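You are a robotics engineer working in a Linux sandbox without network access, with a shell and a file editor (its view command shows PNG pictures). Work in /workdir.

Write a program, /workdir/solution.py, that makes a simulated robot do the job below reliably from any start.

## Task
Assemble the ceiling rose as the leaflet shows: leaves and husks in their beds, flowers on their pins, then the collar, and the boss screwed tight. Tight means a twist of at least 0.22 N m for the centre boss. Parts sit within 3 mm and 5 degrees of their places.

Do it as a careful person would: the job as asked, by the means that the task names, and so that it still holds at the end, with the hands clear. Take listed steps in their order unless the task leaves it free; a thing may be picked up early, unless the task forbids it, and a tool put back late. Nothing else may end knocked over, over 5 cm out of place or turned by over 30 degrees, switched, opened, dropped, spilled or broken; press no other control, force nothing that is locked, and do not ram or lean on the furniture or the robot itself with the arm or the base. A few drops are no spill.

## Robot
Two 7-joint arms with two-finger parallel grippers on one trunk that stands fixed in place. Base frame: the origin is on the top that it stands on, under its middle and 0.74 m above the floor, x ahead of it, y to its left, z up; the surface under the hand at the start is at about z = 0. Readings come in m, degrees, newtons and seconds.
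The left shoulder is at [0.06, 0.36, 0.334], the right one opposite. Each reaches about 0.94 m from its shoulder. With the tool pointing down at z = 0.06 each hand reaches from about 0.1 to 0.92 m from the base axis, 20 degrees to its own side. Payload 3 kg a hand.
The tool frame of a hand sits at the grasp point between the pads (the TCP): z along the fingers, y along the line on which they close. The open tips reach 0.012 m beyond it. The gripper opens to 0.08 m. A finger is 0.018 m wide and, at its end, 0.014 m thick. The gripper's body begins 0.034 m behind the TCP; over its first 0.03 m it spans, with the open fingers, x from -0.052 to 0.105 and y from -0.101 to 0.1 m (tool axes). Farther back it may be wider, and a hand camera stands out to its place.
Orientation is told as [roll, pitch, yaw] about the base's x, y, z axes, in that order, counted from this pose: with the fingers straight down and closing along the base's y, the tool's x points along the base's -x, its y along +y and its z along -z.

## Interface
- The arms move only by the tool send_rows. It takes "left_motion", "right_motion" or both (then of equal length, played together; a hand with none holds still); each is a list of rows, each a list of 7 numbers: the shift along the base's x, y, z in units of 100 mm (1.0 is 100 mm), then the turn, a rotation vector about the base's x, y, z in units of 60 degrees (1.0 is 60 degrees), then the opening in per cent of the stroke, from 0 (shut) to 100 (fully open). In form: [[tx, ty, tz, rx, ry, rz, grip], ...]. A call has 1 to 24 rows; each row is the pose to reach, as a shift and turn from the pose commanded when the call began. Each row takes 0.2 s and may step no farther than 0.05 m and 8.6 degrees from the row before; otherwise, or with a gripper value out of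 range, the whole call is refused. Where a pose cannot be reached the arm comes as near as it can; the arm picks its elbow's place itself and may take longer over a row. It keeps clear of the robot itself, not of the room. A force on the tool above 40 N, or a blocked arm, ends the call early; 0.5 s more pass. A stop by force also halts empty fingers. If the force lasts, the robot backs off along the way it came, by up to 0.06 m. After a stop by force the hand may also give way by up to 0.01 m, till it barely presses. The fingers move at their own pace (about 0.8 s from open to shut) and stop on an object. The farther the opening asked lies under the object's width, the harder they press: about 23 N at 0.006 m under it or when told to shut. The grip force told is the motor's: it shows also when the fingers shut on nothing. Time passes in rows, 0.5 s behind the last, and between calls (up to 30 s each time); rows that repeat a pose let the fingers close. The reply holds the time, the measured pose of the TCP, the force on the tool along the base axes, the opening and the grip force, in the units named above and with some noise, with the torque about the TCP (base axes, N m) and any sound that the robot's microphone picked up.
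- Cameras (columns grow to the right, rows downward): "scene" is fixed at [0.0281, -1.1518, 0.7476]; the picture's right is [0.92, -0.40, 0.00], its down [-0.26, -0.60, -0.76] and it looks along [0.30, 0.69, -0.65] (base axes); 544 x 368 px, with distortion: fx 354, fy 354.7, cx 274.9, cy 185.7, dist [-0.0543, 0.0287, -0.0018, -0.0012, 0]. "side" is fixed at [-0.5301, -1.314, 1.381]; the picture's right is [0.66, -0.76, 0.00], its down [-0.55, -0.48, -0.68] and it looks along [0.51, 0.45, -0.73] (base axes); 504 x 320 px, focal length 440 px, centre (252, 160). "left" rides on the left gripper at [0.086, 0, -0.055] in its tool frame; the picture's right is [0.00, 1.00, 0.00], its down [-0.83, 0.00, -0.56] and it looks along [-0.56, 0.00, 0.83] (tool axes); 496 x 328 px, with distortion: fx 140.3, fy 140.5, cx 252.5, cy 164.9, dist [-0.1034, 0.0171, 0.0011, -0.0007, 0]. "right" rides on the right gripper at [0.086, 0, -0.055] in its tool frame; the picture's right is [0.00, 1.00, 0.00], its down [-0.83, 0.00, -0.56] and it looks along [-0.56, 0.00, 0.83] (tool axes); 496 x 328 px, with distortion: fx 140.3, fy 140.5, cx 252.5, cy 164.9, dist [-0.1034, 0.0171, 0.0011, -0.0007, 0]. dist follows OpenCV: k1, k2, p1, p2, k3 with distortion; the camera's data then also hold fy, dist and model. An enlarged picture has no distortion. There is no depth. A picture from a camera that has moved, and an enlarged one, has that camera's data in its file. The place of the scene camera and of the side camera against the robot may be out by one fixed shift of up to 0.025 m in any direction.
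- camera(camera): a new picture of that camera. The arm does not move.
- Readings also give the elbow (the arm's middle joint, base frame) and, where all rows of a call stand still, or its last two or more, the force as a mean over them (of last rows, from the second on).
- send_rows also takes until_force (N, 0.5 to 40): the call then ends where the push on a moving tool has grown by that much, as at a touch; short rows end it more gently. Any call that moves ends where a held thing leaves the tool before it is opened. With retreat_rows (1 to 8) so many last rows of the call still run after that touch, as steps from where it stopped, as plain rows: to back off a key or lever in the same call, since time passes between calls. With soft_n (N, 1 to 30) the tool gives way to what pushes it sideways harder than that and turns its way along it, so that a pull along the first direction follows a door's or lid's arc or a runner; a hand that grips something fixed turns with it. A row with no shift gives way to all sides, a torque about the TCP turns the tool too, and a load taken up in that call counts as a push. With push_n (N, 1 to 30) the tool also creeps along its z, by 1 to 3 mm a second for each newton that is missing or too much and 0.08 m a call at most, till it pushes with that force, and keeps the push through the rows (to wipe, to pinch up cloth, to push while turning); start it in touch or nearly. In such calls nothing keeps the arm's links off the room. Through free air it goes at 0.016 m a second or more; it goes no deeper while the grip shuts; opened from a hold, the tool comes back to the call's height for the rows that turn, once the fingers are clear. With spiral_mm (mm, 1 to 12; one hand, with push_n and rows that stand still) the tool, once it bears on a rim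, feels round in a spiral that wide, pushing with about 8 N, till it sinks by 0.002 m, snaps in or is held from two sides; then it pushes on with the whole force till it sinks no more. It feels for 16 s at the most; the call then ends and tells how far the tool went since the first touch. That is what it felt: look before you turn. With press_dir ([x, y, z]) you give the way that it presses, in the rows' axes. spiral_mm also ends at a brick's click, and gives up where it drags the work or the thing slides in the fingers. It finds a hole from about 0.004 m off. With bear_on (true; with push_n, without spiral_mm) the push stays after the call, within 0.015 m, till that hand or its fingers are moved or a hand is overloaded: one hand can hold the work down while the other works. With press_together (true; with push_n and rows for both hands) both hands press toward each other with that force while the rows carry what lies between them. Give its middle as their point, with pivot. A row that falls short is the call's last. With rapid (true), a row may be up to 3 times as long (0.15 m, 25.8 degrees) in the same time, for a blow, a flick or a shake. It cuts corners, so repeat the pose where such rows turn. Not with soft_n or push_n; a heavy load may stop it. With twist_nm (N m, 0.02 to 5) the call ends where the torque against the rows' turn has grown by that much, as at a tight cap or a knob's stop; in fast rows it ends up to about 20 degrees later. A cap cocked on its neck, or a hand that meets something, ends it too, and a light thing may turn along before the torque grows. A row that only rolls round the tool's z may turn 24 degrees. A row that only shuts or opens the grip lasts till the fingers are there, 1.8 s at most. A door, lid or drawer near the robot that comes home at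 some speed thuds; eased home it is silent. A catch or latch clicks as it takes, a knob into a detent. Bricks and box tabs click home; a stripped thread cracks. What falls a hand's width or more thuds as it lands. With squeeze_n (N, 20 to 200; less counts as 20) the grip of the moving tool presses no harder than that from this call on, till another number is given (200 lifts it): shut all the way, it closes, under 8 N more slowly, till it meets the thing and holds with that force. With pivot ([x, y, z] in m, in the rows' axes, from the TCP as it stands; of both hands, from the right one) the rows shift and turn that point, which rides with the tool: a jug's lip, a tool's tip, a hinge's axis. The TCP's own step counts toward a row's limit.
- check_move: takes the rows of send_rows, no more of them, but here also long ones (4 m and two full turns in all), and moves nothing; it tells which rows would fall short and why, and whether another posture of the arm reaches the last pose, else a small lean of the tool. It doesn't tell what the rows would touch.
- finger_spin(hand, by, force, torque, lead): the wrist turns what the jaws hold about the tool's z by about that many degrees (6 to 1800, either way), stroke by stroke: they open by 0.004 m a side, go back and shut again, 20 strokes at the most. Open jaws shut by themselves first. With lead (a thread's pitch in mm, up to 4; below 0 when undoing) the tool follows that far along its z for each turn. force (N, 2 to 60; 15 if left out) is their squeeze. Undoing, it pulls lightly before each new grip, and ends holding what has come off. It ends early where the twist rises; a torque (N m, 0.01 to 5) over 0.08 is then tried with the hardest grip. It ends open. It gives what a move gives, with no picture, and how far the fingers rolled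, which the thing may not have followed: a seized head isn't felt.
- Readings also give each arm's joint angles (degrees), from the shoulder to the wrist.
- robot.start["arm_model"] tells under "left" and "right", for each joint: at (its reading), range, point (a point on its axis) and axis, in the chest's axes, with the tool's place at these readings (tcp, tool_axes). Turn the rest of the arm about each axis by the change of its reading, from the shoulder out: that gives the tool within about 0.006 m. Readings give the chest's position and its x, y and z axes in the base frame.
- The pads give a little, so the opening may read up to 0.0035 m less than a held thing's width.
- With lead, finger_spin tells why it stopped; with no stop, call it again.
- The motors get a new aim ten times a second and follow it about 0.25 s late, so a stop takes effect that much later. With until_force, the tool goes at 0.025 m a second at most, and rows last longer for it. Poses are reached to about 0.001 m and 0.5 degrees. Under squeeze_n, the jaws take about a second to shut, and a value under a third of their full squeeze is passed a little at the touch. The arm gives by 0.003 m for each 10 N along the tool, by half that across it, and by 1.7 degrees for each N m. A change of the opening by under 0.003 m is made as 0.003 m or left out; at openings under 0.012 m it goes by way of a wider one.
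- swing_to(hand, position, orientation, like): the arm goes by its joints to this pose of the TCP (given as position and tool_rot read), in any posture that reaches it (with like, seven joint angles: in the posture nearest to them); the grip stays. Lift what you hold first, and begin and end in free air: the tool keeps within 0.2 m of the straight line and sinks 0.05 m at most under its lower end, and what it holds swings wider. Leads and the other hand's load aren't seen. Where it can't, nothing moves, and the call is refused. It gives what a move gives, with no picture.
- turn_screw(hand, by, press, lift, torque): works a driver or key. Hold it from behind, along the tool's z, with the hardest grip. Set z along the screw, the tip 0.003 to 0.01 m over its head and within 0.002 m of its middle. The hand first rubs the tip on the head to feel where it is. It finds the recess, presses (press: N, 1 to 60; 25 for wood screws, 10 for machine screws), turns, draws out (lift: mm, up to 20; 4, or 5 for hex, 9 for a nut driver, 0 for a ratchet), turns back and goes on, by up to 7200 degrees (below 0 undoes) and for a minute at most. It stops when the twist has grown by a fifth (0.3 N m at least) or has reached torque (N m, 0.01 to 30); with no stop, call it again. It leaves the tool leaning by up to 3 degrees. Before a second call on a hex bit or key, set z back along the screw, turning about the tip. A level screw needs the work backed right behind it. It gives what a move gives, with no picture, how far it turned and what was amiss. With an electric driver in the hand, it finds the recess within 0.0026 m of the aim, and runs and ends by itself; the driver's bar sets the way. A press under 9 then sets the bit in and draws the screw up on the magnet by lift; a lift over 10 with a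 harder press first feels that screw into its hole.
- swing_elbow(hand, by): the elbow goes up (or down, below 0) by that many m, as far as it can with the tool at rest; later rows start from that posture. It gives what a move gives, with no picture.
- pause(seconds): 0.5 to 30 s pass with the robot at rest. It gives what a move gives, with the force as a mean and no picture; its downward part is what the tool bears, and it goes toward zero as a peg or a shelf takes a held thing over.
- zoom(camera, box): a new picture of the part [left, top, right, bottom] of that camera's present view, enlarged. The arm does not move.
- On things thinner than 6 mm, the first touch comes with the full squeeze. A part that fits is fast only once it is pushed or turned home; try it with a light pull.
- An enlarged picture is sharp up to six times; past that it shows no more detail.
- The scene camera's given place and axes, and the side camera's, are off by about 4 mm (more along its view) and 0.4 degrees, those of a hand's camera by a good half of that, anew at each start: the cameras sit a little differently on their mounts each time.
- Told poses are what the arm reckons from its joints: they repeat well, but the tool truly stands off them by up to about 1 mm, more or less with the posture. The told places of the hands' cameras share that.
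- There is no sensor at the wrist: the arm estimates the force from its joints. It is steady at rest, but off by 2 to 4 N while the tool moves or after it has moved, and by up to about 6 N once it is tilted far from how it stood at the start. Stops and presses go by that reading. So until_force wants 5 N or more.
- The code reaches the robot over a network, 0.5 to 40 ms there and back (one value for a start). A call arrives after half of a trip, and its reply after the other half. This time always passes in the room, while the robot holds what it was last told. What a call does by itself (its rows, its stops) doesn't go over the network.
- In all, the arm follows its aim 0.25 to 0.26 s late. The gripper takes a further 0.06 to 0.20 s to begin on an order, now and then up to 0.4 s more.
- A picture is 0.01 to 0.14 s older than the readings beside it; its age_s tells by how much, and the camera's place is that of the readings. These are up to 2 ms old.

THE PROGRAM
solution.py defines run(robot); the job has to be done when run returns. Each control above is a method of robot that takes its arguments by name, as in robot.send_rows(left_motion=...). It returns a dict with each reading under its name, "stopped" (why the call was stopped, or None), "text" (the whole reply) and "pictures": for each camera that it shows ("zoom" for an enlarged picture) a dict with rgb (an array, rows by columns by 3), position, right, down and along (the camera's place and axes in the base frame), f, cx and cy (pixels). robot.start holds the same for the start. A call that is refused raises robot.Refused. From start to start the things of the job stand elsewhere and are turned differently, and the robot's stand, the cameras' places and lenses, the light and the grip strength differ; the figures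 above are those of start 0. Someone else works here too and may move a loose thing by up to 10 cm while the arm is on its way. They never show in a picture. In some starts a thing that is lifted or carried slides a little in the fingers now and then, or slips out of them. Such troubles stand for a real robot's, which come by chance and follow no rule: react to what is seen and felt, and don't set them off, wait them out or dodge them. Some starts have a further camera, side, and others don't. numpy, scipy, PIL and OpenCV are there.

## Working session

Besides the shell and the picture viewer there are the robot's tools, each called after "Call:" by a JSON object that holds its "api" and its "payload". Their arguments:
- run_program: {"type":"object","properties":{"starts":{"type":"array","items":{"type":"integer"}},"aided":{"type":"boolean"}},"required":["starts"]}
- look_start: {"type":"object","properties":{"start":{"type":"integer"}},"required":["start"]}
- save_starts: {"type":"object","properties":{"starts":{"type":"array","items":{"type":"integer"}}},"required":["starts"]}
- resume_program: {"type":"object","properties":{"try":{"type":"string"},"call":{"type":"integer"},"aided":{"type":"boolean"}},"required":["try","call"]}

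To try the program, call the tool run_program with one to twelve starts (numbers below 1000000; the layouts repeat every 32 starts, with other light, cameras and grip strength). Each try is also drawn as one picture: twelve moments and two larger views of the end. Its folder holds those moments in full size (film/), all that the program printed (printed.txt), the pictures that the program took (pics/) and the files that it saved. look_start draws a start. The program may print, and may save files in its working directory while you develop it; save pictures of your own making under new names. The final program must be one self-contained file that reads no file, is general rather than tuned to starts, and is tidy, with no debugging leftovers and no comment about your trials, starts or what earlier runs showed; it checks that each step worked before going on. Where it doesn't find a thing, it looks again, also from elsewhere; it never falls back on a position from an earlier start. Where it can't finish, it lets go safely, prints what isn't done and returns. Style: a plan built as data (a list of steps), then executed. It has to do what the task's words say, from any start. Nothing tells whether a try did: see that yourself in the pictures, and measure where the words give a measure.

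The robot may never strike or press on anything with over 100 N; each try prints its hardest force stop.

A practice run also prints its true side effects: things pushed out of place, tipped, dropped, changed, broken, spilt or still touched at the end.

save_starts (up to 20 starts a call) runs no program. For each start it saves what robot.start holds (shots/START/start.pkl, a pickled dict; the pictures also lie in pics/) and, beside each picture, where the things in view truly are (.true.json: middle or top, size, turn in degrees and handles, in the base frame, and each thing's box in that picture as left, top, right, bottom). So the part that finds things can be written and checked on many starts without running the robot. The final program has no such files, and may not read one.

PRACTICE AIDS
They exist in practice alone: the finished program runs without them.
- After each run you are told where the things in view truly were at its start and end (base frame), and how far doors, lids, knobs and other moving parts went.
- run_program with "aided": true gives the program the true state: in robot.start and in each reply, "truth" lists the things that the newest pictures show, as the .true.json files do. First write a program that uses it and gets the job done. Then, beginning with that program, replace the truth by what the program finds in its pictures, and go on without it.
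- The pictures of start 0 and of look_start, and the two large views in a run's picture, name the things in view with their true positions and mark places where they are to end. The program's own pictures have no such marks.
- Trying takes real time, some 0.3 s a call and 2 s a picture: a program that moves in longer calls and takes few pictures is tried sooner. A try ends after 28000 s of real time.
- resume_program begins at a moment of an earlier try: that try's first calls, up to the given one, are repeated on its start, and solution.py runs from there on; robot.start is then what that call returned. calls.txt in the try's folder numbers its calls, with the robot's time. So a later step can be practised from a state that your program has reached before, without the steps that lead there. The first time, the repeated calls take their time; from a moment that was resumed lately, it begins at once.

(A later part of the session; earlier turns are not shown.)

```bash
cd /workdir/dev && cat src/50_kin.py src/55_scene.py src/60_arm.py
```

```text
# ------------------------------------------------------------ the robot's body

SIDES = ("left", "right")
SHOULDER = {"left": np.array([0.06, 0.36, 0.334]), "right": np.array([0.06, -0.36, 0.334])}
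JOINT_SIGN = {"left": np.array([-1, 1, -1, 1, -1, 1, -1]), "right": np.ones(7)}
# The joints' ranges, without the postures in which the wrist is bent over backward.
JOINT_MIN = np.array([-164, -99, -164, 38, -125, -5, -209])
JOINT_MAX = np.array([164, 99, 164, 174, 125, 140, 119])
LINK_END = np.array([(0, 0, 0), (0, 0, 0), (0.0825, 0, 0.316), (-0.0825, 0, 0.384),
                     (0, 0, 0), (-0.088, 0, 0), (0, 0, 0.207)])
POINTING_DOWN = np.diag([-1.0, 1.0, -1.0])
CAMERA = frame((0.0855, 0, -0.055), rot(1, -34.2) @ rot(2, 90))    # in the tool's frame
FULL_OPENING = 0.08


def ball_table(rows):
    return np.array([(*middle, radius) for first, last, radius, count in rows
                     for middle in np.linspace(first, last, count)]) * MM


# Balls that stand for the links. Each row gives the first and the last middle
# (mm, from the link's end), the radius and the count.
LINK_BALLS = [ball_table(rows) for rows in (
    [((0, 0, -190), (0, -15, -90), 58, 3), ((0, -35, -40), (0, -70, 0), 60, 2)],
    [((0, 15, 0), (0, 70, 0), 60, 2), ((0, 40, 60), (0, 0, 130), 60, 2), ((0, 0, 185), (0, 0, 240), 57, 2)],
    [((-50, 25, -40), (0, 55, 0), 57, 2)],
    [((82, 0, -384), (82, -55, -384), 56, 2), ((32, -25, -344), (0, 0, -284), 57, 2)],
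    [((0, 0, -235), (0, 10, -200), 56, 2), ((0, 60, -150), (0, 85, -60), 38, 3), ((0, 78, 0), (0, 35, 0), 53, 2)],
    [((88, -5, 0), (43, 0, 0), 47, 2), ((0, 0, -45), (0, 0, 25), 47, 3)],
    [((0, 0, -135), (0, 45, -130), 44, 2)])]
HAND_BALLS = ball_table([
    ((0, -78, -62), (0, 78, -62), 26, 9), ((0, -75, -85), (0, 75, -85), 31, 6),
    ((89, 0, -64), (89, 0, -64), 23, 1), ((62, 0, -76), (42, 0, -85), 12, 2),
    *[((x, -96, -39), (x, 96, -39), 5, 17) for x in (-14, 0, 14)],
    *[((x, -14, z), (x, 14, z), 4, 3) for x, z in ((-34, -50), (-48, -50), (-48, -65), (-48, -80))]])
FINGER_BALLS = ball_table([
    *[((x, y, -4), (x, y, 9.5), 2, 4) for x in (-7, 0, 7) for y in (2, 12)],
    ((0, 13, -13), (0, 17, -26), 10, 2)])
# What the hand hides from its camera.
FINGER = np.concatenate([block((-10, 10), (0, 15), (12,)), block((-12, 12), (0, 28), (-20, -40))])
PALM = block((0, 20), (-105, 105), (-33, -50))


def skeleton(side, joints):
    """The axes and end points of the seven links, for an array of postures."""
    angles = np.asarray(joints, float) * JOINT_SIGN[side]
    axes, ends = [np.eye(3)], [SHOULDER[side]]
    for link in range(7):
        axes.append(axes[-1] @ rot(1 if link % 2 else 2, angles[..., link]))
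        ends.append(ends[-1] + axes[-1] @ LINK_END[link])
    return np.stack(axes[1:], axis=-3), np.stack(ends[1:], axis=-2)


def link_poses(side, joints):
    """The poses of the seven links; the last is the tool's."""
    axes, ends = skeleton(side, joints)
    poses = np.tile(np.eye(4), axes.shape[:-2] + (1, 1))
    poses[..., :3, :3], poses[..., :3, 3] = axes, ends
    return np.moveaxis(poses, -3, 0)


def arm_balls(poses, links=range(7)):
    return np.concatenate([carry_balls(poses[link], LINK_BALLS[link]) for link in links], axis=-2)


def finger_balls(opening):
    finger = FINGER_BALLS + (0, opening / 2, 0, 0)
    return np.concatenate([finger, finger * (1, -1, 1, 1)])


def hand_balls(opening):
    return np.concatenate([HAND_BALLS, finger_balls(opening)])


def joint_room(joints):
    """Degrees left to the nearest end of a joint's range."""
    return np.minimum(joints - JOINT_MIN, JOINT_MAX - joints).min(axis=-1)


def strain(joints):
    """How awkward postures are: twisted, or near the end of a joint's range."""
    twist = (joints - (0, 20, 0, 120, 0, 60, -45)) / (120, 90, 50, 90, 80, 90, 200)
    return (twist ** 2).sum(axis=-1) + 8 / np.maximum(joint_room(joints), 1)


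def postures(side, pose):
    """All postures that reach a tool pose, sampled along the last joint's range."""
    sign = JOINT_SIGN[side]
    q7 = np.arange(JOINT_MIN[6] + 3, JOINT_MAX[6] - 2, 2.0) * sign[6]
    hand = pose[:3, :3] @ rot(2, -q7)
    to_wrist = carry(pose, -LINK_END[6]) - hand @ LINK_END[5] - SHOULDER[side]
    upper, fore = length(LINK_END[2:4])
    crook = np.arcsin(LINK_END[2, 0] / upper) + np.arcsin(LINK_END[2, 0] / fore)
    seen = np.einsum("nji,nj->ni", hand, to_wrist)
    found = []
    with np.errstate(invalid="ignore"):
        elbow = np.arccos((upper ** 2 + fore ** 2 - length(to_wrist) ** 2) / (2 * upper * fore))
        q4 = 180 - np.degrees(elbow - crook)
        span = rot(1, -q4) @ LINK_END[2] + LINK_END[3]
        spread = np.arccos(span[:, 2] / np.hypot(seen[:, 0], seen[:, 2]))
        for wrist, shoulder in product((1, -1), repeat=2):
            q6 = (np.degrees(np.arctan2(-seen[:, 0], seen[:, 2]) + wrist * spread) + 90) % 360 - 90
            turned = np.einsum("nij,nj->ni", rot(1, q6), seen) / span[:, :1]
            q5 = np.degrees(np.arctan2(-turned[:, 1], turned[:, 0]))
            arm = hand @ rot(1, -q6) @ rot(2, -q5) @ rot(1, -q4)
            q1 = heading(shoulder * arm[:, :2, 2].T)
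            q2 = shoulder * np.degrees(np.arccos(arm[:, 2, 2]))
            q3 = heading(shoulder * (arm[:, 2, :2] * (-1, 1)).T)
            found.append(np.stack([q1, q2, q3, q4, q5, q6, q7], axis=1) * sign)
        found = np.concatenate(found)
        return found[joint_room(found) > 2]


def follow(side, joints, pose):
    """The postures that an array of postures passes into on a short way to a pose."""
    joints = np.array(joints, float)
    for _ in range(8):
        axes, ends = skeleton(side, joints)
        turn = Rotation.from_matrix(pose[:3, :3] @ np.swapaxes(axes[:, 6], 1, 2)).as_rotvec()
        miss = np.c_[pose[:3, 3] - ends[:, 6], turn / 4]
        if length(miss).max() < 0.3 * MM:
            break
        pivots = np.where(np.arange(7)[:, None] % 2, axes[..., 1], axes[..., 2])
        starts = ends - np.einsum("nlij,lj->nli", axes, LINK_END)
        rates = np.concatenate([np.cross(pivots, ends[:, 6:] - starts), pivots / 4], axis=2)
        stride = miss * np.minimum(1, 0.04 / np.maximum(length(miss), 1e-9))[:, None]
        stiff = np.swapaxes(rates, 1, 2) @ rates + 1e-5 * np.eye(6)
        joints += np.degrees(rates @ np.linalg.solve(stiff, stride[..., None]))[..., 0] * JOINT_SIGN[side]
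    return joints, length(miss) < 2 * MM


# ----------------------------------------------------------------- the scene

def alike(pose, kind):
    """All poses in which a part looks the same as in the given one."""
    return [spun(pose, turn * 360 / kind.repeats) for turn in range(kind.repeats)]


def nearest(poses, pose):
    """The one of some poses that is turned most like the given one."""
    return min(poses, key=lambda other: length(step_between(pose, other)[3:]))


@dataclass(eq=False)
class Part:
    kind: Kind
    pose: np.ndarray

    def bulk(self):
        return [carry(self.pose, points) for points in self.kind.bulk]

    def middle(self):
        return carry(self.pose, (0, 0, self.kind.waist * MM))

    def askew(self):
        """Whether it lies otherwise than upright on the table."""
        return tilt(self.pose) > 1 or self.pose[2, 3] > MM

    def upright(self):
        """The part as it would stand on the table below."""
        turn = Rotation.align_vectors([(0, 0, 1)], [self.pose[:3, 2]])[0].as_matrix()
        return Part(self.kind, frame(self.middle() * (1, 1, 0), turn @ self.pose[:3, :3]))

    def grounded(self):
        """The part set exactly on the table, and upright, as far as it nearly lies so."""
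        heights = carry(self.pose, self.kind.surface)[..., 2]
        if heights.min() > 5 * MM:
            return self
        level = np.ptp(heights[1]) < 7 * MM and tilt(self.pose) < 90
        return self.upright() if level else Part(self.kind, raised(self.pose, -heights.min()))

    def skin(self):
        """Balls along the part's foot."""
        points = carry(self.pose, self.kind.surface[1, ::3])
        return np.c_[points, np.full(len(points), 3 * MM)]


@dataclass(eq=False)
class Place:
    """Where a part belongs on the plate."""
    kind: Kind
    offset: np.ndarray


# What the robot keeps its hands away from: the arms' feet and the pole between them.
# It lets its fingers come nearer by the leeway.
FINGER_LEEWAY = 0.011
ROBOT_STAND = [Solid(points) for points in (
    *[turned([(101, 0), (88, 150)], 24).reshape(-1, 3) + (0.065, y, 0) for y in (0.3535, -0.3535)],
    *[block((-190, -30), (-105, 105), (0, 120)) + SHOULDER[side] * (1, 1, 0) for side in SIDES],
    *[block((-190, 15), (-105, 105), (0, 25)) + SHOULDER[side] * (1, 1, 0) for side in SIDES],
    np.concatenate([block((-60, 0), (-25, 25), (110,)), block((-200, -100), (-25, 25), (900,))]),
    drum(56, 70), block((-70, 80), (-29, 29), (55, 118)))]
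TABLE = block((-1500, 1500), (-1500, 1500), (-500, 0))
# From the plate: what else stands on the bench, low at first and then taller.
NEIGHBOURS = [block((-500, 500), (550, 1500), (0, 40)), block((-500, 500), (630, 1500), (0, 300))]
UNSEEN_BACKDROP = [block((450, 1500), (-1500, 1500), (0, 280)), block((690, 1500), (-1500, 1500), (0, 1500))]


@dataclass
class Scene:
    """What is known of the table."""
    plate: np.ndarray = None
    leaflet: np.ndarray = None
    loose: list = field(default_factory=list)     # parts that wait
    filled: list = field(default_factory=list)    # places that hold their part

    def parts(self):
        return self.loose + [self.due(place) for place in self.filled]

    def add(self, part):
        """Take a loose part into the list, instead of any that was thought to lie there."""
        self.loose = [other for other in self.loose if length(other.middle() - part.middle()) > 12 * MM] + [part]
        return part

    def forget(self, part):
        self.loose = [other for other in self.loose if other is not part]

    def in_work_area(self, spot):
        beside_robot = spot[0] > 0 and clearance(np.array([[*spot, 0]]), ROBOT_STAND) > -FINGER_LEEWAY
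        return beside_robot and -0.65 < spot[1] - self.plate[1, 3] < 0.58

    def fittings(self):
        """Clouds of points, in the plate's frame, for all that stands up from it."""
        return PLATE_HUB + [carry(place.offset, points) for place in self.filled for points in place.kind.bulk]

    def due(self, place):
        """The part as it should lie in a place."""
        return Part(place.kind, self.plate @ place.offset)

    def goals(self, place):
        return alike(self.plate @ place.offset, place.kind)

    def misfit(self, part, place):
        """The step from its place to a part."""
        return step_between(nearest(self.goals(place), part.pose), part.pose)

    def sits_right(self, part, place):
        if part.kind is not place.kind:
            return False
        misfit = self.misfit(part, place)
        foot = carry(nudged(np.eye(4), misfit), part.kind.surface[1])
        return (length(misfit[:2]) < 2.5 and foot[:, 2].max() < 3 * MM and tilt(part.pose) < 15
                and (abs(misfit[5]) < 4 or place.kind is BOSS))

    def holds_its_part(self, place):
        """Whether a place is filled. A loose part that has been seen to sit right in it fills it from now on."""
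        part = next((part for part in self.loose if self.sits_right(part, place)), None)
        if part and place not in self.filled:
            self.forget(part)
            self.filled.append(place)
        return place in self.filled

    def solids(self, without=None):
        clouds = [TABLE] + [points for part in self.loose if part is not without for points in part.bulk()]
        clouds += UNSEEN_BACKDROP if self.leaflet is None else [carry(self.leaflet, points) for points in BACKDROP]
        if self.plate is not None:
            clouds += [carry(self.plate, points) for points in [PLATE_DISC] + PLATE_TRIM + self.fittings()]
            clouds += [points + self.plate[:3, 3] for points in NEIGHBOURS]
        return [Solid(points) for points in clouds]


# ------------------------------------------------------------------ the arms

PARKED = np.array([10, -55, 0, 100, 0, 110, -45])
TOUCH = 8       # N
TIGHT = 0.35    # N m: what the boss needs, with a margin for the error of the reading


def ball_gap(balls, others):
    gaps = length(balls[..., :, None, :3] - others[..., None, :, :3]) - balls[..., 3:] - others[..., None, :, 3]
    return gaps.min(axis=(-1, -2))


class Arm:
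    """One arm with its hand and its camera."""

    def __init__(self, robot, side, readings):
        self.robot, self.side, self.readings = robot, side, readings
        self.other = SIDES[1 - SIDES.index(side)]
        self.opening = FULL_OPENING
        self.mount = np.zeros(6)    # the camera's true pose, as a step from the told one
        self.cast = 0               # the tint that the camera gives to wood
        self.load = None            # the part in the hand, with its pose in the tool's frame
        self.hover = None           # the pose from which the hand has gone down among the things

    def read(self, name):
        return np.array(self.readings[f"{self.side}_{name}"], float)

    @property
    def pose(self):
        turn = Rotation.from_euler("xyz", self.read("tool_rot"), degrees=True)
        return frame(self.read("position"), turn.as_matrix() @ POINTING_DOWN)

    def call(self, control, **arguments):
        reply = getattr(self.robot, control)(**arguments)
        self.readings.update(reply)
        if "left the tool" in str(reply["stopped"]):
            self.readings.update(self.robot.send_rows(**self.rows([])))
        if self.load and self.read("finger_gap") < 6 * MM:
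            part, self.load = self.held(), None
            raise Lost(part, "has slipped out of the fingers")
        return reply

    def held(self):
        """The load where it is now."""
        return Part(self.load.kind, self.pose @ self.load.pose)

    def rows(self, way, stride=0.025):
        start = self.pose
        poses = [start]
        for pose in way:
            step = step_between(poses[-1], pose)
            count = int(max(length(step[:3]) * MM / stride, length(step[3:]) / 8)) + 1
            poses += between(poses[-1], pose, np.arange(1, count + 1) / count)
        if len(poses) > 24 and stride < 0.04:
            return self.rows(way, stride * 1.2)
        rows = [np.r_[(pose[:3, 3] - start[:3, 3]) * 10,
                      Rotation.from_matrix(pose[:3, :3] @ start[:3, :3].T).as_rotvec(degrees=True) / 60,
                      100 * self.opening / FULL_OPENING].tolist() for pose in poses[1:] + poses[-1:]]
        return {f"{self.side}_motion": rows}

    def can_glide(self, *way):
        return "short" not in self.robot.check_move(**self.rows(way))["text"]

    def glide(self, *way, stride=0.025, **options):
        """Move straight through some poses; tell whether the hand has gone all the way."""
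        reply = self.call("send_rows", **self.rows(way, stride), **options)
        return reply["stopped"] is None and all(length((pose - self.pose)[:3, 3]) < 5 * MM for pose in way[-1:])

    def set_fingers(self, opening):
        self.opening = min(opening, FULL_OPENING)
        self.glide()

    def spin(self, degrees):
        """Turn the boss between the fingers. Gives its way along the thread (mm) and what stopped it."""
        reply = self.call("finger_spin", hand=self.side, by=degrees, force=20, torque=TIGHT,
                          lead=float(np.copysign(THREAD_PITCH, degrees)))
        return float(reply["fingers rolled"]) / 360 * THREAD_PITCH, reply["stopped"] or ""

    def swing(self, joints):
        pose = link_poses(self.side, joints)[6]
        angles = Rotation.from_matrix(pose[:3, :3] @ POINTING_DOWN).as_euler("xyz", degrees=True)
        try:
            reply = self.call("swing_to", hand=self.side, position=pose[:3, 3].tolist(),
                              orientation=angles.tolist(), like=np.asarray(joints, float).tolist())
        except self.robot.Refused:
            return False
        if reply["stopped"]:
            raise Setback(f"the {self.side} arm was stopped on its way: {reply['stopped']}")
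        return True

    def lead(self, joints):
        """Go to a posture in short stages, where one long swing is refused."""
        start = self.read("joint angles")
        path = np.linspace(start, joints, int(abs(joints - start).max() / 4) + 2)[1:]
        for stage in np.array_split(path, len(path) // 6 + 1):
            way = link_poses(self.side, stage)[6]
            if not (self.swing(stage[-1]) or self.can_glide(*way) and self.glide(*way)):
                return False
        return True

    def room(self, joints, solids, other_joints=PARKED):
        """The gaps that postures leave between the arm and the scene, and to the rest of the robot."""
        poses = link_poses(self.side, joints)
        links = arm_balls(poses, range(2, 7))
        outer = np.concatenate([links, carry_balls(poses[6], HAND_BALLS)], axis=-2)
        column = arm_balls(poses, range(2))[..., :9, :]
        other = link_poses(self.other, other_joints)
        other = np.concatenate([arm_balls(other), carry_balls(other[6], np.r_[HAND_BALLS[:16], [(0, 0, 0, 0.05)]])])
        return clearance(links + (0, 0, 0, 0.01), solids), np.min([
            clearance(outer, ROBOT_STAND), ball_gap(outer[..., 11:36, :], column) - 0.012,
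            ball_gap(outer[..., :36, :], other) - 0.045], axis=0)

    def way_is_free(self, goal, solids, wary):
        """Whether the straight way of the joints to a posture keeps clear of everything.

        Where an end of the way is tight, a wary way has to gain room from there on.
        """
        start = self.read("joint angles")
        span = abs(goal - start).max()
        path = np.linspace(start, goal, int(span / 2.5) + 3)
        tools = link_poses(self.side, path)[6]
        gaps = [*self.room(path, solids, self.readings[f"{self.other}_joint angles"]),
                clearance(carry_balls(tools, hand_balls(self.read("finger_gap"))), solids + ROBOT_STAND)]
        if self.load:
            gaps.append(clearance(carry_balls(tools, self.load.skin()), solids + ROBOT_STAND))
        gaps = np.min(gaps, axis=0)
        gain = np.linspace(0, span, len(path)) * 0.6 * MM * wary
        return np.all(gaps > np.minimum(np.minimum(gaps[0] + gain, gaps[-1] + gain[::-1]), AMPLE) - 4 * MM)

    def way_out(self, joints):
        """Postures that lead from a given one up into free air."""
        pose = link_poses(self.side, joints)[6]
        outward = (pose[:3, 3] - SHOULDER[self.side]) * (1, 1, 0)
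        stops = [joints]
        for height in (0.04, 0.1, 0.2):
            shift = unit(outward) * np.clip(0.42 - length(outward), -height, height) + (0, 0, height)
            higher, reached = follow(self.side, stops[-1:], frame(shift) @ pose)
            if reached[0] and joint_room(higher[0]) > 1:
                stops.append(higher[0])
        bearing = np.clip(heading(outward) * JOINT_SIGN[self.side][0], -70, 50)
        return stops + [np.array([bearing, -25, 0, 128, 0, 77, joints[6]])]

    def travel(self, goal, solids):
        """Go to a posture, as directly as is safe."""
        hover, self.hover = self.hover, None
        if hover is not None and hover[2, 3] > self.pose[2, 3] + 0.01:
            self.glide(raised(self.pose, (hover[2, 3] - self.pose[2, 3]) / 3), hover, stride=0.012)
        stops = self.way_out(goal) + self.way_out(self.read("joint angles"))[:0:-1]
        while stops and abs(goal - self.read("joint angles")).max() > 2:
            for move, wary, index in product((self.swing, self.lead), (True, False), range(len(stops))):
                if self.way_is_free(stops[index], solids, wary) and move(stops[index]):
                    stops = stops[:index]
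                    break
            else:
                raise Setback(f"the {self.side} arm finds no free way")

    def picture(self, points):
        """An enlarged picture that just holds some points, as far as the camera sees them."""
        lens = self.robot.start["pictures"][self.side]
        seen = carry(inverse(nudged(self.pose @ CAMERA, self.mount)), points)
        flat = np.clip(seen[:, :2] / np.maximum(seen[:, 2:], 0.01), (-1.6, -1.2), (1.6, 0.75))
        k1, k2 = lens.get("dist", (0, 0))[:2]
        square = (flat ** 2).sum(axis=1, keepdims=True)
        pixels = flat * (1 + k1 * square + k2 * square ** 2) * lens["f"] + (lens["cx"], lens["cy"])
        whole = np.array(lens["rgb"].shape[1::-1], float)
        size = whole * np.clip((np.ptp(pixels, axis=0) / whole).max(), 1 / 6, 0.9)
        corner = np.clip((pixels.min(axis=0) + pixels.max(axis=0) - size) / 2, 0, whole - size)
        reply = self.robot.zoom(camera=self.side, box=np.r_[corner, corner + size].tolist())
        view = View(reply["pictures"]["zoom"], self.mount, self.cast)
        finger = FINGER + (0, self.read("finger_gap") / 2, 0)
        view.hidden = view.cover(carry(self.pose, points) for points in (finger, finger * (1, -1, 1), PALM))
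        return view
```

```bash
cd /workdir/dev && cat src/70_plan.py
```

```text
# ------------------------------------------------------- choosing how to grasp

PITCHES = (0, 10, -10, 20, -20, 30, -30, 42, 52, 60)    # leans of the hand that raise its camera
HOVER = 0.105
EASY = 14    # the cost up to which a move is made without a search for a better one


@dataclass
class Grasp:
    pose: np.ndarray       # of the tool, in the frame of the held part
    width: float
    cost: float
    onset: np.ndarray      # of the tool, in the part's frame before the fingers close
    span: float            # the least opening there


@dataclass
class Reach:
    """How an arm comes down to a pose of its tool."""
    way: list             # poses, from the hover down
    opening: float
    joints: np.ndarray    # at the hover
    cost: float


@dataclass
class Move:
    arm: Arm
    part: Part
    grasp: Grasp
    goal: np.ndarray
    pick: Reach
    cost: float


def hand_pose(turn, pitch, tips, setback=0):
    """The tool's pose with its pads over the origin and their lowest corners at some height (mm)."""
    axes = rot(2, turn) @ rot(1, pitch) @ POINTING_DOWN
    pad = rot(2, turn) @ (setback, 0, tips + 9 * abs(axes[2]).sum())
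    return frame((pad - 2.5 * axes[:, 2]) * MM, axes)


def neat_grasps(kind):
    """Grasps that take a part as it lies."""
    for (x, turn, setback, width, tips, cost), pitch in product(kind.grips, PITCHES):
        pose = frame((x * MM, 0, 0)) @ hand_pose(turn, pitch, tips, setback * np.sign(pitch))
        yield Grasp(pose, width * MM, cost + abs(pitch) / 12, pose, width * MM)


def rough_grasps(part, grasps):
    """Variants of some grasps for tight corners, in which the closing fingers shift and turn the part."""
    turns = range(-45, 46, 15) if part.kind.repeats == 1 or part.askew() else (-10, 0, 10)
    corners = part.kind.corners + (0, 0, part.kind.waist * MM)
    for grasp, shift, turn in product(grasps, range(-24, 25, 6), turns):
        axes = Rotation.from_rotvec(turn * part.pose[2, :3], degrees=True).as_matrix() @ grasp.onset[:3, :3]
        onset = frame(grasp.onset[:3, 3] + shift * MM * axes[:, 1], axes)
        seen = carry(inverse(onset), corners)
        span = 2 * abs(seen[length(seen[:, ::2]) < 0.04, 1]).max()
        if span < FULL_OPENING - 6 * MM:
            yield replace(grasp, cost=grasp.cost + abs(shift) / 6 + abs(turn) / 10, onset=onset, span=span)


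def releases(load):
    """Poses of the tool that leave its load on the table at the origin, with their costs, the best first.

    It costs a little if the part has to drop or tip, and much if it may not come to rest upright.
    """
    kind, hand = load.kind, hand_balls(0.06)
    axes = np.array([load.pose[:3, :3].T] + [rot(0, roll) @ rot(1, pitch) @ POINTING_DOWN
                                             for roll in (0, 35, -35) for pitch in range(-60, 101, 10)])
    ups = axes[:, 2] @ load.pose[:3, :3]
    places = (ups @ -kind.corners.T).max(axis=1)[:, None] * (0, 0, 1) - axes @ load.middle()
    drops = np.maximum(2.5 * MM - places[:, 2] - (axes[:, 2] @ hand[:, :3].T - hand[:, 3]).min(axis=1), 0)
    rests = kind.settled(unit(ups[:, None] + 0.25 * np.r_[np.eye(3), -np.eye(3)]))
    costs = drops / (3 * MM) + 4 * np.arccos(np.clip(ups[:, 2], -1, 1)) + 20 * (1 - rests[..., 2].mean(axis=1))
    costs[1:] += 1
    return [(costs[index], raised(frame(places[index], axes[index]), drops[index])) for index in np.argsort(costs)]


def askew_grasps(part):
    """Grasps of a part in any attitude. The closing fingers take up a little of its slope."""
    kind, grasps = part.kind, []
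    for (x, way, width), sign in product(kind.spans, (1, -1)):
        across = sign * part.pose[:3, :3] @ way
        slope = np.degrees(np.arcsin(np.clip(across[2], -1, 1)))
        lean = slope - np.clip(slope, -15, 15)
        hold = inverse(part.pose) @ frame(carry(part.pose, (x * MM, 0, kind.waist * MM)), rot(2, heading(across) - 90))
        for pitch, tips in product(PITCHES, (-9, -5, -2, 1)) if abs(slope) < 48 else ():
            pose, onset = [hold @ frame(axes=rot(0, roll)) @ hand_pose(0, pitch, tips) for roll in (slope, lean)]
            cost = abs(pitch) / 20 + abs(slope) / 8 + (tips + 9) / 3 + 3 * way[2]
            grasps.append(Grasp(pose, width * MM, cost, onset, (width + abs(slope - lean) / 5) * MM))
    own = [Solid(points) for points in kind.bulk]
    return [grasp for grasp in grasps if clearance(carry_balls(grasp.pose, hand_balls(grasp.width + 8 * MM)), own) > 0]


def way_down(arm, pose, kind):
    """The poses by which a tool comes down. The first is the hover, in easy reach of the arm."""
    outward = (pose[:3, 3] - SHOULDER[arm.side]) * (1, 1, 0)
    wrist = length(outward) - 0.25 * pose[:3, 2] @ unit(outward)
    ease = np.clip(np.clip(wrist, 0.3, 0.78) - wrist, -0.035, 0.035)
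    hover = frame(pose[:3, 2] * (-0.06, -0.06, 0) + ease * unit(outward)) @ raised(pose, HOVER)
    return [hover, raised(pose, kind.entry * MM), pose]


class Planner:
    """Finds ways to handle one part in the scene as it stands."""

    def __init__(self, scene, part, mishaps):
        self.kind, self.solids, self.mishaps = part.kind, scene.solids(without=part), mishaps
        self.plate, self.known = scene.plate, {}

    def finger_room(self, arm, pose, width):
        """The best opening around a part, and the gap that the hand then leaves."""
        way = way_down(arm, pose, self.kind)
        poses = np.array(between(*way[:2], (0, 0.5)) + between(*way[1:], (0, 0.5, 1)))
        openings = np.minimum(width + np.array([6, 12, 20]) * MM, FULL_OPENING)
        fingers = np.array([carry_balls(poses, finger_balls(opening)) for opening in openings])
        gaps = np.minimum(clearance(fingers, self.solids), clearance(fingers, ROBOT_STAND) + FINGER_LEEWAY)
        gaps = np.minimum.accumulate(gaps.min(axis=1))
        best = np.argmax(np.minimum(gaps, 3 * MM) + 0.03 * openings)
        return openings[best], min(4 * gaps[best], clearance(carry_balls(poses, HAND_BALLS), self.solids).min())

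    def reach(self, arm, pose, width):
        key = (arm.side, width, *np.round(pose[:3].ravel() + 1e-5, 3))
            self.known[key] = self.work_out(arm, pose, width)

    def work_out(self, arm, pose, width):
        joints = postures(arm.side, pose)
        if not len(joints):
            return None
        opening, gap = self.finger_room(arm, pose, width)
        if gap < 2 * MM:
            return None
        joints = joints[np.argsort(strain(joints))[:36:3]]
        way = way_down(arm, pose, self.kind)
        path, reached = [], True
        for stop in way[::-1]:
            joints, arrived = follow(arm.side, joints, stop)
            reached &= arrived & (joint_room(joints) > 1)
            path.append(joints)
        gaps, own_gaps = np.min(arm.room(np.array(path), self.solids), axis=1)
        gaps = np.minimum(gaps, gap)
        costs = (strain(np.array(path)).max(axis=0) + 10 * MM / np.maximum(gaps, MM)
                 + np.maximum(18 - own_gaps / MM, 0) / 2)
        costs[~reached | (gaps < MM) | (own_gaps < 0)] = np.inf
        for side, other in self.mishaps:
            costs += (side == arm.side) * 12 / (1 + (length(step_between(pose, other)) / 15) ** 2)
        best = costs.argmin()
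        return Reach(way, opening, joints[best], costs[best]) if np.isfinite(costs[best]) else None

    def move(self, arms, part, goals, grasps=None):
        """The best way for one arm to take a part and set it down in one of some poses."""
        best = None
        for grasp, arm in product(self.roomy(part, neat_grasps(self.kind)) if grasps is None else grasps, arms):
            if best and best.cost < grasp.cost + 5:
                break
            pick = self.reach(arm, part.pose @ grasp.onset, grasp.span)
            for goal in goals if pick else ():
                put = self.reach(arm, goal @ grasp.pose, grasp.width)
                if put:
                    cost = grasp.cost + pick.cost + put.cost + abs(put.joints - pick.joints).max() / 200
                    if not best or cost < best.cost:
                        best = Move(arm, part, grasp, goal, pick, cost)
        return best

    def roomy(self, part, grasps):
        """Those grasps of a part that leave room for the hand, the handiest first."""
        grasps = iter(sorted(grasps, key=lambda grasp: grasp.cost))
        while batch := list(islice(grasps, 500)):
            hands = np.array([carry_balls(part.pose @ grasp.onset, hand_balls(grasp.span + 6 * MM))
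                              for grasp in batch])
            gaps = np.minimum(clearance(hands, self.solids), clearance(hands, ROBOT_STAND) + FINGER_LEEWAY)
            yield from (grasp for grasp, gap in zip(batch, gaps) if gap > 0)

    def reachable(self, arms, part, grasps):
        """Those grasps of a part that an arm can come down to, the handiest first."""
        return (grasp for grasp in self.roomy(part, grasps)
                if any(self.reach(arm, part.pose @ grasp.onset, grasp.span) for arm in arms))

    def best_reach(self, arm, poses, width):
        reaches = [self.reach(arm, pose, width) for pose in poses]
        return min(filter(None, reaches), key=lambda reach: reach.cost, default=None)

    def screw_reach(self, arms, boss):
        """The arm to turn the boss with, and its reach. The hand leans a little only where it has to."""
        for lean in (0, 2, -2, 4, -4, 6, -6):
            grips = alike(boss.pose, BOSS) @ hand_pose(0, lean, 9)
            found = [(arm, reach) for arm in arms if (reach := self.best_reach(arm, grips, 37 * MM))]
            if found:
                return min(found, key=lambda entry: entry[1].cost)
        raise Setback("no hand reaches the boss from above")

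    def free_spots(self):
        """Poses on the table with room all round, the handiest first."""
        spots = block(range(200, 601, 40), range(-560, 481, 40), (0,)) + (0, self.plate[1, 3], 0)
        radius = length(self.kind.surface[..., :2]).max() + 0.025
        balls = np.c_[spots + (0, 0, 0.02), np.full(len(spots), radius)]
        gaps = clearance(balls[:, None], self.solids[1:] + ROBOT_STAND)
        costs = length(spots - (0.4, 0.4 * self.plate[1, 3], 0)) - 5 * gaps
        ranked = [spots[index] for index in np.argsort(costs) if gaps[index] > 0]
        return [[frame(spot, rot(2, turn)) for turn in range(0, 360, 30)]
                for rank, spot in enumerate(ranked) if rank in (0, 3, 8, 15, 24)]

    def relay(self, arms, part, goals, grasps):
        """A move to a spot on the table from which the part can be brought to one of the goals."""
        grasps = list(islice(self.reachable(arms, part, grasps), 20))
        found = []
        for poses in self.free_spots():
            while poses and not (found and found[-1].cost < EASY):
                move = self.move(arms, part, poses, grasps)
                if not move:
                    break
                onward = self.move(arms, Part(self.kind, move.goal), goals)
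                if onward:
                    move.cost = max(move.cost, onward.cost)
                    found.append(move)
                poses = [pose for pose in poses if pose is not move.goal]
            if any(move.cost < EASY + 6 for move in found):
                break
        return min(found, key=lambda move: move.cost, default=None)

    def way_aside(self, arms, arm, load, width, goals=()):
        """How an arm sets a load down on the table, if possible upright and within reach of the goals."""
        for cost, release in releases(load)[:12]:
            fallback = None
            for poses in self.free_spots():
                reaches = [self.reach(arm, pose @ release, width) for pose in poses]
                for reach in sorted(filter(None, reaches), key=lambda reach: reach.cost):
                    reach = replace(reach, cost=reach.cost + cost)
                    if not goals or self.move(arms, Part(self.kind, reach.way[-1] @ load.pose).upright(), goals):
                        return reach
                    fallback = fallback or reach
            if fallback:
                return fallback
        return None

    def rescue(self, arms, part):
        """The best move that takes up a part which lies askew and turns it toward upright."""
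        grasps = [replace(grasp, cost=grasp.cost + releases(Part(self.kind, inverse(grasp.pose)))[0][0])
                  for grasp in askew_grasps(part)]
        grasps = chain(self.reachable(arms, part, grasps), self.reachable(arms, part, rough_grasps(part, grasps)))
        found = []
        for grasp, arm in product(islice(grasps, 6), arms):
            pick = self.reach(arm, part.pose @ grasp.onset, grasp.span)
            put = pick and self.way_aside(arms, arm, Part(self.kind, inverse(grasp.pose)), grasp.width)
            if put:
                goal = put.way[-1] @ inverse(grasp.pose)
                found.append(Move(arm, part, grasp, goal, pick, grasp.cost + pick.cost + put.cost))
        return min(found, key=lambda move: move.cost, default=None)


# Where a camera looks at the plate from: bearing, distance, height, and the hand's turn from the bearing.
CAMERA_STATIONS = [(270, 0.1, 0.22, 180), (315, 0.17, 0.26, 270), (0, 0.08, 0.42, 180), (45, 0.17, 0.26, 90),
                   (90, 0.1, 0.22, 180), (90, 0.17, 0.26, 270), (270, 0.17, 0.26, 90), (180, 0.1, 0.22, 180),
                   (45, 0.11, 0.25, 180), (135, 0.12, 0.36, 180), (315, 0.11, 0.25, 180), (90, 0.2, 0.3, 90)]


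def viewpoint(arm, eye, target, turns, solids):
    """The posture that puts an arm's camera at eye with a free sight of target, or None."""
    aim = Rotation.align_vectors([unit(np.subtract(target, eye))], [(0, 0, -1)])[0].as_matrix()
    found = []
    for turn in turns:
        axes = aim @ rot(2, turn) @ rot(1, 20) @ POINTING_DOWN
        pose = frame(eye - axes @ CAMERA[:3, 3], axes)
        if clearance(carry_balls(pose, hand_balls(FULL_OPENING)), solids + ROBOT_STAND) >= AMPLE:
            found += list(postures(arm.side, pose))
    found = np.array(sorted(found, key=strain)[:60:3]).reshape(-1, 7)
    found = found[np.min(arm.room(found, solids), axis=0) > 0.02] if len(found) else found
    return found[0] if len(found) and strain(found[0]) < 7 else None
```

```bash
cd /workdir/dev && cat src/80_job.py src/90_run.py
```

```text
# ------------------------------------------------------------------- the work

class Job:
    """The steps of the job. Each checks its own result and raises Setback if that is wrong."""

    def __init__(self, robot):
        readings = dict(robot.start)
        self.robot = robot
        self.arms = [Arm(robot, side, readings) for side in SIDES]
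        self.scene = Scene()
        self.mishaps = []    # arms and tool poses that have gone wrong
        self.trail = None    # where a part last went astray
        self.unfound = []    # the kinds that the last search left lacking
        self.searches = 0

    # Moving

    def holder(self):
        return next((arm for arm in self.arms if arm.load), None)

    def go(self, arm, joints):
        solids = self.scene.solids()
        for other in self.arms:
            if other is not arm and abs(other.read("joint angles") - PARKED).max() > 10:
                other.travel(PARKED, solids)
        arm.travel(joints, solids)

    def hover(self, arm, reach):
        try:
            self.go(arm, reach.joints)
        except Setback:
            self.mishaps.append((arm.side, reach.way[-1]))
            raise
        arm.opening = 0 if arm.load else FULL_OPENING
        arm.glide(reach.way[0])

    def lower(self, arm, pose, kind):
        """Come down to a pose from its hover, ever slower. Tells whether nothing was in the way."""
        hover, entry, _ = way_down(arm, pose, kind)
        if not arm.can_glide(hover, entry, pose):
            self.mishaps.append((arm.side, pose))
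            raise Setback(f"the {arm.side} arm does not reach down there")
        arm.hover = hover
        return (arm.glide(hover, *between(hover, entry, [0.6]), stride=0.012)
                and arm.glide(entry, stride=0.005, until_force=TOUCH)
                and arm.glide(pose, stride=0.0025, until_force=TOUCH))

    def rise(self, arm, kind):
        arm.glide(*way_down(arm, arm.pose, kind)[1::-1], stride=0.012)

    # Looking

    def look_from(self, eye, target, points, turns=(0, 180), arms=None):
        """A view of some points from the given eye, or None if no camera gets there."""
        solids = self.scene.solids()
        for arm in arms or sorted(self.arms, key=lambda arm: length(SHOULDER[arm.side] - target)):
            joints = viewpoint(arm, np.array(eye), target, turns, solids)
            if joints is not None:
                try:
                    self.go(arm, joints)
                except Setback:
                    continue
                arm.set_fingers(0 if arm.load else FULL_OPENING)
                return arm.picture(points)
        return None

    def views_of(self, spot, radius, slant):
        """Views of all within a radius (mm) of a spot, from one side after another."""
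        for height, bearing in product((0.14, 0.26), (180, 60, 300, 120, 240, 0)):
            eye = spot + rot(2, bearing + 25 * self.searches) @ (slant, 0, 1) * (height + radius * MM)
            view = self.look_from(eye, spot, ring(radius, 0) + spot, range(0, 360, 45))
            if view:
                yield view.without([carry(self.scene.leaflet, BACKDROP[0])])

    def overviews(self):
        """Wide views of where a part went astray and then of the whole table, each time from other places."""
        shift = rot(2, 130 * self.searches) @ (0.05 * bool(self.searches), 0, 0)
        self.searches += 1
        middle = self.scene.plate[:3, 3] + shift
        spots = [] if self.trail is None else [self.trail * (1, 1, 0) + shift, self.trail * (1, 1, 0) - 2 * shift]
        spots += [middle + (x, y, 0) for row, y in enumerate((-0.45, -0.15, 0.15, 0.45))
                  for x in (-0.15, 0.18)[::(-1) ** row]]
        for spot in spots:
            eye = (np.clip(spot[0], middle[0] - 0.05, middle[0] + 0.1), spot[1], 0.5)
            view = self.look_from(eye, spot, block((-240, 240), (-250, 250), (0,)) + spot)
            if view:
                yield view

    def note_parts(self, view):
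        """Bring the list of the parts that lie upright on the table up to date with a view."""
        scene = self.scene
        others = [carry(scene.plate, PLATE_DISC), carry(scene.leaflet, BACKDROP[0])]
        others += [points for part in scene.loose if part.askew() for points in part.bulk()]
        for part in find_parts(view.without(others)):
            if scene.in_work_area(part.middle()):
                scene.add(part)

    def note_part(self, arm, part):
        """An upright part as the hand that hovers over it sees it."""
        view = arm.picture(carry(part.pose, ring(100, 0)))
        self.scene.forget(part)
        self.note_parts(view)
        found = find_again(view, part)
        if not found:
            raise Lost(part, "is not where it was")
        return self.scene.add(found)

    def note_plate(self, view):
        plate = find_plate(view, self.scene.plate, 3, 0, self.scene.fittings())
        if plate is None:
            self.locate_plate()
            raise Setback("the plate is not where it was")
        self.scene.plate = plate

    def note_load(self, arm):
        """Measure how the part lies in the hand. Tells whether that worked."""
        view = arm.picture(carry(arm.held().pose, np.concatenate(arm.load.kind.bulk) * 1.2))
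        pose = find_in_hand(view, arm.pose, arm.load, arm.read("finger_gap"))
        if pose is not None:
            arm.load.pose = pose
        return pose is not None

    # Taking stock

    def lift_hands(self):
        for arm in self.arms:
            if not arm.glide(raised(arm.pose, max(0.4 - arm.pose[2, 3], 0))):
                raise Setback(f"the {arm.side} hand does not rise")

    def locate_plate(self):
        for y in (-0.15, 0.25, -0.5):
            view = self.look_from((0.33, y, 0.5), (0.33, y, 0), block((100, 560), (-520, 520), (0,)) + (0, y, 0))
            middle = spot_plate(view) if view else None
            if middle is None:
                continue
            view = self.look_from(middle + (0, -np.copysign(0.15, middle[1]), 0.36), middle,
                                  ring(170, FLOOR) + middle, turns=range(0, 360, 90))
            axes = np.eye(3) if self.scene.plate is None else self.scene.plate[:3, :3]
            plate = find_plate(view, frame(middle, axes), 15, 30, self.scene.fittings()) if view else None
            if plate is not None:
                middle = plate[:3, 3] - view.pose[:3, 2] * plate[2, 3] / view.pose[2, 2]
                self.scene.plate = frame(middle, rot(2, heading(plate[:, 0])))
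                return
        raise Setback("the backplate is not to be seen")

    def locate_leaflet(self):
        middle = self.scene.plate[:3, 3]
        for y in (0, 0.1, -0.1):
            view = self.look_from(middle + (0.1, y, 0.48), middle + (0.2, 0, 0),
                                  block((100, 350), (-300, 300), (0, 100)) + middle)
            self.scene.leaflet = find_leaflet(view, self.scene.plate) if view else None
            if self.scene.leaflet is not None:
                return
        raise Setback("the leaflet is not to be seen")

    def check_camera(self, side):
        """Find how a hand's camera sits on its mount and sees colours, from views of the plate from several sides."""
        arm, plate = self.arms[SIDES.index(side)], self.scene.plate
        views = []
        for bearing, distance, height, turn in CAMERA_STATIONS:
            eye = plate[:3, 3] + rot(2, bearing) @ (distance, 0, height)
            target = plate[:3, 3] if turn == 180 else eye * (1, 1, 0)
            view = self.look_from(eye, target, carry(plate, ring(145, FLOOR)), [bearing + turn], [arm])
            if view:
                views.append(view)
            if len(views) == 6:
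                break
        arm.mount, self.scene.plate = true_mount(views, plate)
        arm.cast = np.median([np.median(view.tint[view.without([carry(plate, PLATE_DISC)]).hidden == 0])
                              for view in views])

    def survey(self):
        for view in self.overviews():
            self.note_parts(view)
        self.unfound = []

    def lacking(self):
        """The kinds of which not all parts are accounted for."""
        known = [part.kind for part in self.scene.parts() + [arm.load for arm in self.arms if arm.load]]
        return [kind for kind in KINDS if known.count(kind) < kind.count]

    def examine(self, spot, kinds):
        """Look at a spot from three sides, and note a part of some kinds that lies there in any attitude."""
        views = list(islice(self.views_of(spot, 85, 0.5), 3))
        finds = [find_stray(views, kind, spot, self.scene.parts()) for kind in kinds if len(views) > 1]
        part, merit = max(finds, key=lambda find: find[1], default=(None, 0))
        if merit > 0.4:
            self.scene.add(part)

    def seek(self):
        """Examine all plaster that no known part accounts for, till no part is lacking."""
        scene, tried = self.scene, []
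        trail = scene.plate[:3, 3] if self.trail is None else self.trail
        for view in self.overviews():
            known = [carry(scene.leaflet, BACKDROP[0])] + [points for part in scene.parts() for points in part.bulk()]
            patches_seen = [(np.r_[border.mean(axis=0), 0.02], any(kind.pink == pink for kind in self.lacking()))
                            for border, pink in plaster_patches(view.without(known), 0.02)]
            for spot, _ in sorted(patches_seen, key=lambda patch: length(patch[0] - trail) - 0.2 * patch[1]):
                new = all(length(spot - other) > 0.025 for other in tried)
                if new and self.lacking() and scene.in_work_area(spot):
                    tried.append(spot)
                    self.examine(spot, self.lacking())
            self.note_parts(view)
            if not self.lacking():
                break
        self.trail, self.unfound = None, self.lacking()

    # Handling the parts

    def choose(self, place):
        """The next thing to do toward filling a place: a move there, or to a better spot on the table."""
        scene, goals = self.scene, self.scene.goals(place)
        for part in filter(Part.askew, scene.loose):
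            move = Planner(scene, part, self.mishaps).rescue(self.arms, part)
            if move:
                return move
        parts = sorted((part for part in scene.loose if part.kind is place.kind and not part.askew()),
                       key=lambda part: apart(part.pose, goals[0]))
        planners, found = [(part, Planner(scene, part, self.mishaps)) for part in parts], []
        for part, planner in planners:
            found += filter(None, [planner.move(self.arms, part, goals)])
            if found and found[-1].cost < EASY:
                return found[-1]
        best = min(found, key=lambda move: move.cost, default=None)
        for rough, (part, planner) in product((False, True), planners):
            grasps = neat_grasps(part.kind)
            relay = planner.relay(self.arms, part, goals, rough_grasps(part, grasps) if rough else grasps)
            if relay and not (best and best.cost < relay.cost + 4):
                best = relay
            if best and best.cost < EASY + 6:
                break
        if not best:
            scene.loose = [part for part in scene.loose if part.kind is not place.kind]
            self.survey()
            raise Setback(f"no {place.kind.name} was to be had")
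        return best

    def pick(self, move):
        arm, grasp, kind = move.arm, move.grasp, move.part.kind
        self.hover(arm, move.pick)
        part = move.part if move.part.askew() else self.note_part(arm, move.part)
        pose = nearest([pose @ grasp.onset for pose in alike(part.pose, kind)], arm.pose)
        opening, gap = Planner(self.scene, part, self.mishaps).finger_room(arm, pose, grasp.span)
        if gap < MM or length(step_between(arm.pose, pose)[3:]) > 16:
            raise Setback(f"a {kind.name} has to be taken another way")
        arm.set_fingers(opening)
        down = self.lower(arm, pose, kind) or arm.pose[2, 3] < pose[2, 3] + 4 * MM and arm.glide(raised(arm.pose, MM))
        self.scene.forget(part)
        if down:
            arm.set_fingers(0)
            if -6 * MM < arm.read("finger_gap") - grasp.width < 2.5 * MM:
                miss = step_between(pose, arm.pose) * (1, 0, 1, 0, 1, 0)
                arm.load = Part(kind, inverse(nudged(grasp.pose, miss)))
                self.rise(arm, kind)
                return
        arm.set_fingers(opening)
        self.rise(arm, kind)
        self.mishaps.append((arm.side, pose))
        raise Lost(part, "has escaped the fingers")

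    def let_go(self, arm, opening):
        """Release the load and rise from it. Gives the part as it was let go."""
        part, arm.load = arm.held(), None
        arm.set_fingers(min(opening, arm.read("finger_gap") + 9 * MM))
        self.rise(arm, part.kind)
        arm.set_fingers(FULL_OPENING)
        self.trail = part.middle()
        return part

    def set_aside(self, arm, goals=()):
        """Put the load on a free spot of the table, if possible one from which it can reach a goal."""
        self.note_load(arm)
        planner = Planner(self.scene, arm.load, self.mishaps)
        reach = planner.way_aside(self.arms, arm, arm.load, arm.read("finger_gap") + MM, goals)
        if not reach:
            raise Setback(f"there is no room to put a {arm.load.kind.name} down")
        self.hover(arm, reach)
        self.lower(arm, reach.way[-1], arm.load.kind)
        part = self.let_go(arm, reach.opening).grounded()
        if part.askew():
            self.examine(part.upright().middle(), [part.kind])
        else:
            self.scene.add(part)

    def insert(self, arm, place):
        """Lower the load from the hover into its place. Tells whether it has gone in."""
        scene, kind = self.scene, place.kind
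        pose = raised(nearest(scene.goals(place), arm.held().pose), -0.3 * MM) @ inverse(arm.load.pose)
        if Planner(scene, arm.load, self.mishaps).finger_room(arm, pose, arm.read("finger_gap"))[1] < 0:
            return False
        self.lower(arm, pose, kind)
        if kind.repeats > 1 and 4 < scene.misfit(arm.held(), place)[2] < kind.entry:
            arm.glide(push_n=TOUCH, spiral_mm=3, press_dir=[0, 0, -1])
        self.note_load(arm)
        misfit = scene.misfit(arm.held(), place)
        if misfit[2] > 3:
            self.rise(arm, kind)
            return False
        if abs(misfit[5]) > 1.2 and kind in (FLOWER, COLLAR):
            arm.glide(spun(arm.held().pose, -misfit[5]) @ inverse(arm.load.pose), until_force=TOUCH)
        return True

    def seat(self, arm, place, most_cost):
        """Bring the load to its place and let go there; or keep it, if it does not go in as it is held."""
        for _ in range(3):
            goals, planner = self.scene.goals(place), Planner(self.scene, arm.load, self.mishaps)
            reach = planner.best_reach(arm, goals @ inverse(arm.load.pose), arm.read("finger_gap") + MM)
            if not reach or reach.cost > most_cost:
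                return
            self.hover(arm, reach)
            self.note_plate(arm.picture(carry(goals[0], ring(85, 0))).without(arm.held().bulk()))
            if not self.note_load(arm):
                return
            if self.insert(arm, place):
                part = self.let_go(arm, reach.opening)
                view = arm.picture(carry(goals[0], ring(85, 0)))
                self.note_plate(view.without(part.bulk()))
                self.check_place(place, view)
                return
        self.mishaps.append((arm.side, reach.way[-1]))

    def check_place(self, place, view):
        """Count a place as filled if a view, or else a closer look, shows its part in it."""
        scene, due = self.scene, self.scene.due(place)
        scene.filled = [other for other in scene.filled if other is not place]
        nearer = [points for other in scene.parts() for points in other.bulk()
                  if length(points.mean(axis=0) - view.pose[:3, 3]) < length(due.middle() - view.pose[:3, 3]) - 0.015]
        found = find_again(view.without(nearer), due)
        if found and scene.sits_right(found, place):
            scene.add(found)
        else:
            self.examine(due.middle(), [due.kind])
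        if not scene.holds_its_part(place):
            raise Lost(due, "does not sit in its place")

    def fit_part(self, place):
        for _ in range(6):
            if not self.holder() and self.lacking() not in ([], self.unfound):
                self.seek()
            if self.scene.holds_its_part(place):
                return
            goals, direct, cost = self.scene.goals(place), True, EASY
            if not self.holder():
                move = self.choose(place)
                self.pick(move)
                direct, cost = apart(move.goal, goals[0]) < MM, max(move.cost, EASY)
            arm = self.holder()
            wanted = arm.load.kind is place.kind
            if wanted and direct:
                self.seat(arm, place, cost + EASY)
            if arm.load:
                self.set_aside(arm, goals if wanted else ())
        raise Setback(f"the {place.kind.name} does not go into its place")

    def inspect(self, places):
        """Make sure that all of some places still hold their parts."""
        for place in places:
            self.fit_part(place)
        view = next(self.views_of(self.scene.plate[:3, 3], PLATE_RADIUS + 15, 0.15), None)
        if not view:
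            raise Setback("no camera gets over the plate")
        self.note_plate(view)
        for place in places:
            self.check_place(place, view)

    def note_boss(self, arm, place):
        """Measure from the hover how far (mm) the boss still is from the collar."""
        view = arm.picture(carry(self.scene.due(place).pose, ring(85, 0)))
        for view in chain([view], islice(self.views_of(self.scene.due(place).middle(), 85, 0.6), 3)):
            self.note_plate(view)
            height = boss_height(view, self.scene.plate)
            if height:
                place.offset[2, 3] = height * MM
                return height - COLLAR_TOP
        self.check_place(place, view)
        raise Setback("the boss's height is not to be seen")

    def run_down(self, arm, rest):
        """Turn the boss down by rest (mm), backing off where it binds too soon. Tells whether it is tight."""
        home = raised(arm.pose, -rest * MM)
        for _ in range(16):
            advance, stop = arm.spin(540)
            rest -= advance
            if "twist" in stop and rest > 3:
                rest -= arm.spin(-360)[0]
            elif stop or rest < -3:
                return "twist" in stop
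            arm.glide(raised(spun(home, step_between(home, arm.pose)[5]), rest * MM), until_force=TOUCH)
        return False

    def screw_boss(self, place):
        """Run the boss down its thread and tighten it."""
        self.fit_part(place)
        scene, boss = self.scene, self.scene.due(place)
        others = [other for other in scene.filled if other is not place]
        arm, reach = Planner(replace(scene, filled=others), boss, self.mishaps).screw_reach(self.arms, boss)
        self.hover(arm, reach)
        rest = self.note_boss(arm, place)
        self.hover(arm, reach)
        grip = scene.due(place).pose @ inverse(boss.pose) @ reach.way[-1]
        arm.set_fingers(reach.opening)
        tight = self.lower(arm, grip, BOSS) and self.run_down(arm, rest)
        arm.set_fingers(reach.opening)
        self.rise(arm, BOSS)
        arm.set_fingers(FULL_OPENING)
        if self.note_boss(arm, place) > 2.5 or not tight:
            self.mishaps.append((arm.side, grip))
            raise Setback("the boss is not tight on the collar")

    def put_down(self):
        if self.holder():
            self.set_aside(self.holder())

    def clear_hands(self):
        """Park the arms. A part that has found no better spot is set down on whatever lies below it."""
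        arm = self.holder()
        if arm:
            arm.glide(raised(arm.pose, -arm.pose[2, 3]), until_force=TOUCH)
            self.let_go(arm, FULL_OPENING)
        self.go(self.arms[0], PARKED)


# ------------------------------------------------------------------- the plan

@dataclass
class Step:
    title: str
    action: object
    details: tuple = ()
    tries: int = 3


def make_plan():
    def place(kind, bearing, radius, height, turn):
        return Place(kind, frame(rot(2, bearing) @ (radius, 0, height) * MM, rot(2, turn)))

    places = ([place(LEAF, sector, 82, SEAT, sector) for sector in SECTORS]
              + [place(HUSK, sector + 30, 79, SEAT, sector + 30) for sector in SECTORS]
              + [place(FLOWER, sector + 30, PIN_RADIUS, SEAT, 0) for sector in SECTORS])
    collar, boss = place(COLLAR, 0, 0, HUB_TOP + 0.5, 0), place(BOSS, 0, 0, THREAD_START, 0)
    return [Step("lift the hands", Job.lift_hands),
            Step("find the backplate", Job.locate_plate),
            Step("find the leaflet", Job.locate_leaflet),
            *[Step(f"check the {side} camera", Job.check_camera, (side,)) for side in SIDES],
            Step("measure the leaflet", Job.locate_leaflet),
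            Step("find the parts", Job.survey),
            *[Step(f"fit {place.kind.name} {count % 6 + 1}", Job.fit_part, (place,), tries=12)
              for count, place in enumerate(places)],
            Step("check leaves, husks and flowers", Job.inspect, (places,), tries=12),
            Step("fit the collar", Job.fit_part, (collar,), tries=12),
            Step("set the boss on the stud", Job.fit_part, (boss,), tries=12),
            Step("screw the boss tight", Job.screw_boss, (boss,), tries=6),
            Step("check that husks and flowers have stayed put", Job.inspect, (places[6:],), tries=6),
            Step("check the whole rose", Job.inspect, (places + [collar, boss],), tries=1)]


def carry_out(job, step):
    """Tells whether the step has worked within its tries."""
    for _ in range(step.tries):
        try:
            step.action(job, *step.details)
            return True
        except (Setback, job.robot.Refused, np.linalg.LinAlgError, cv2.error) as setback:
            print(f"{step.title}: {setback}")
            if isinstance(setback, Lost):
                job.trail = setback.spot
    return False


def run(robot):
    job, plan = Job(robot), make_plan()
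    while plan and carry_out(job, plan[0]):
        plan.pop(0)
    carry_out(job, Step("put down what is held", Job.put_down))
    last = Step("clear the hands", Job.clear_hands)
    if not carry_out(job, last):
        plan.append(last)
    print("Not done: " + "; ".join(step.title for step in plan) if plan else "The rose is assembled.")
```

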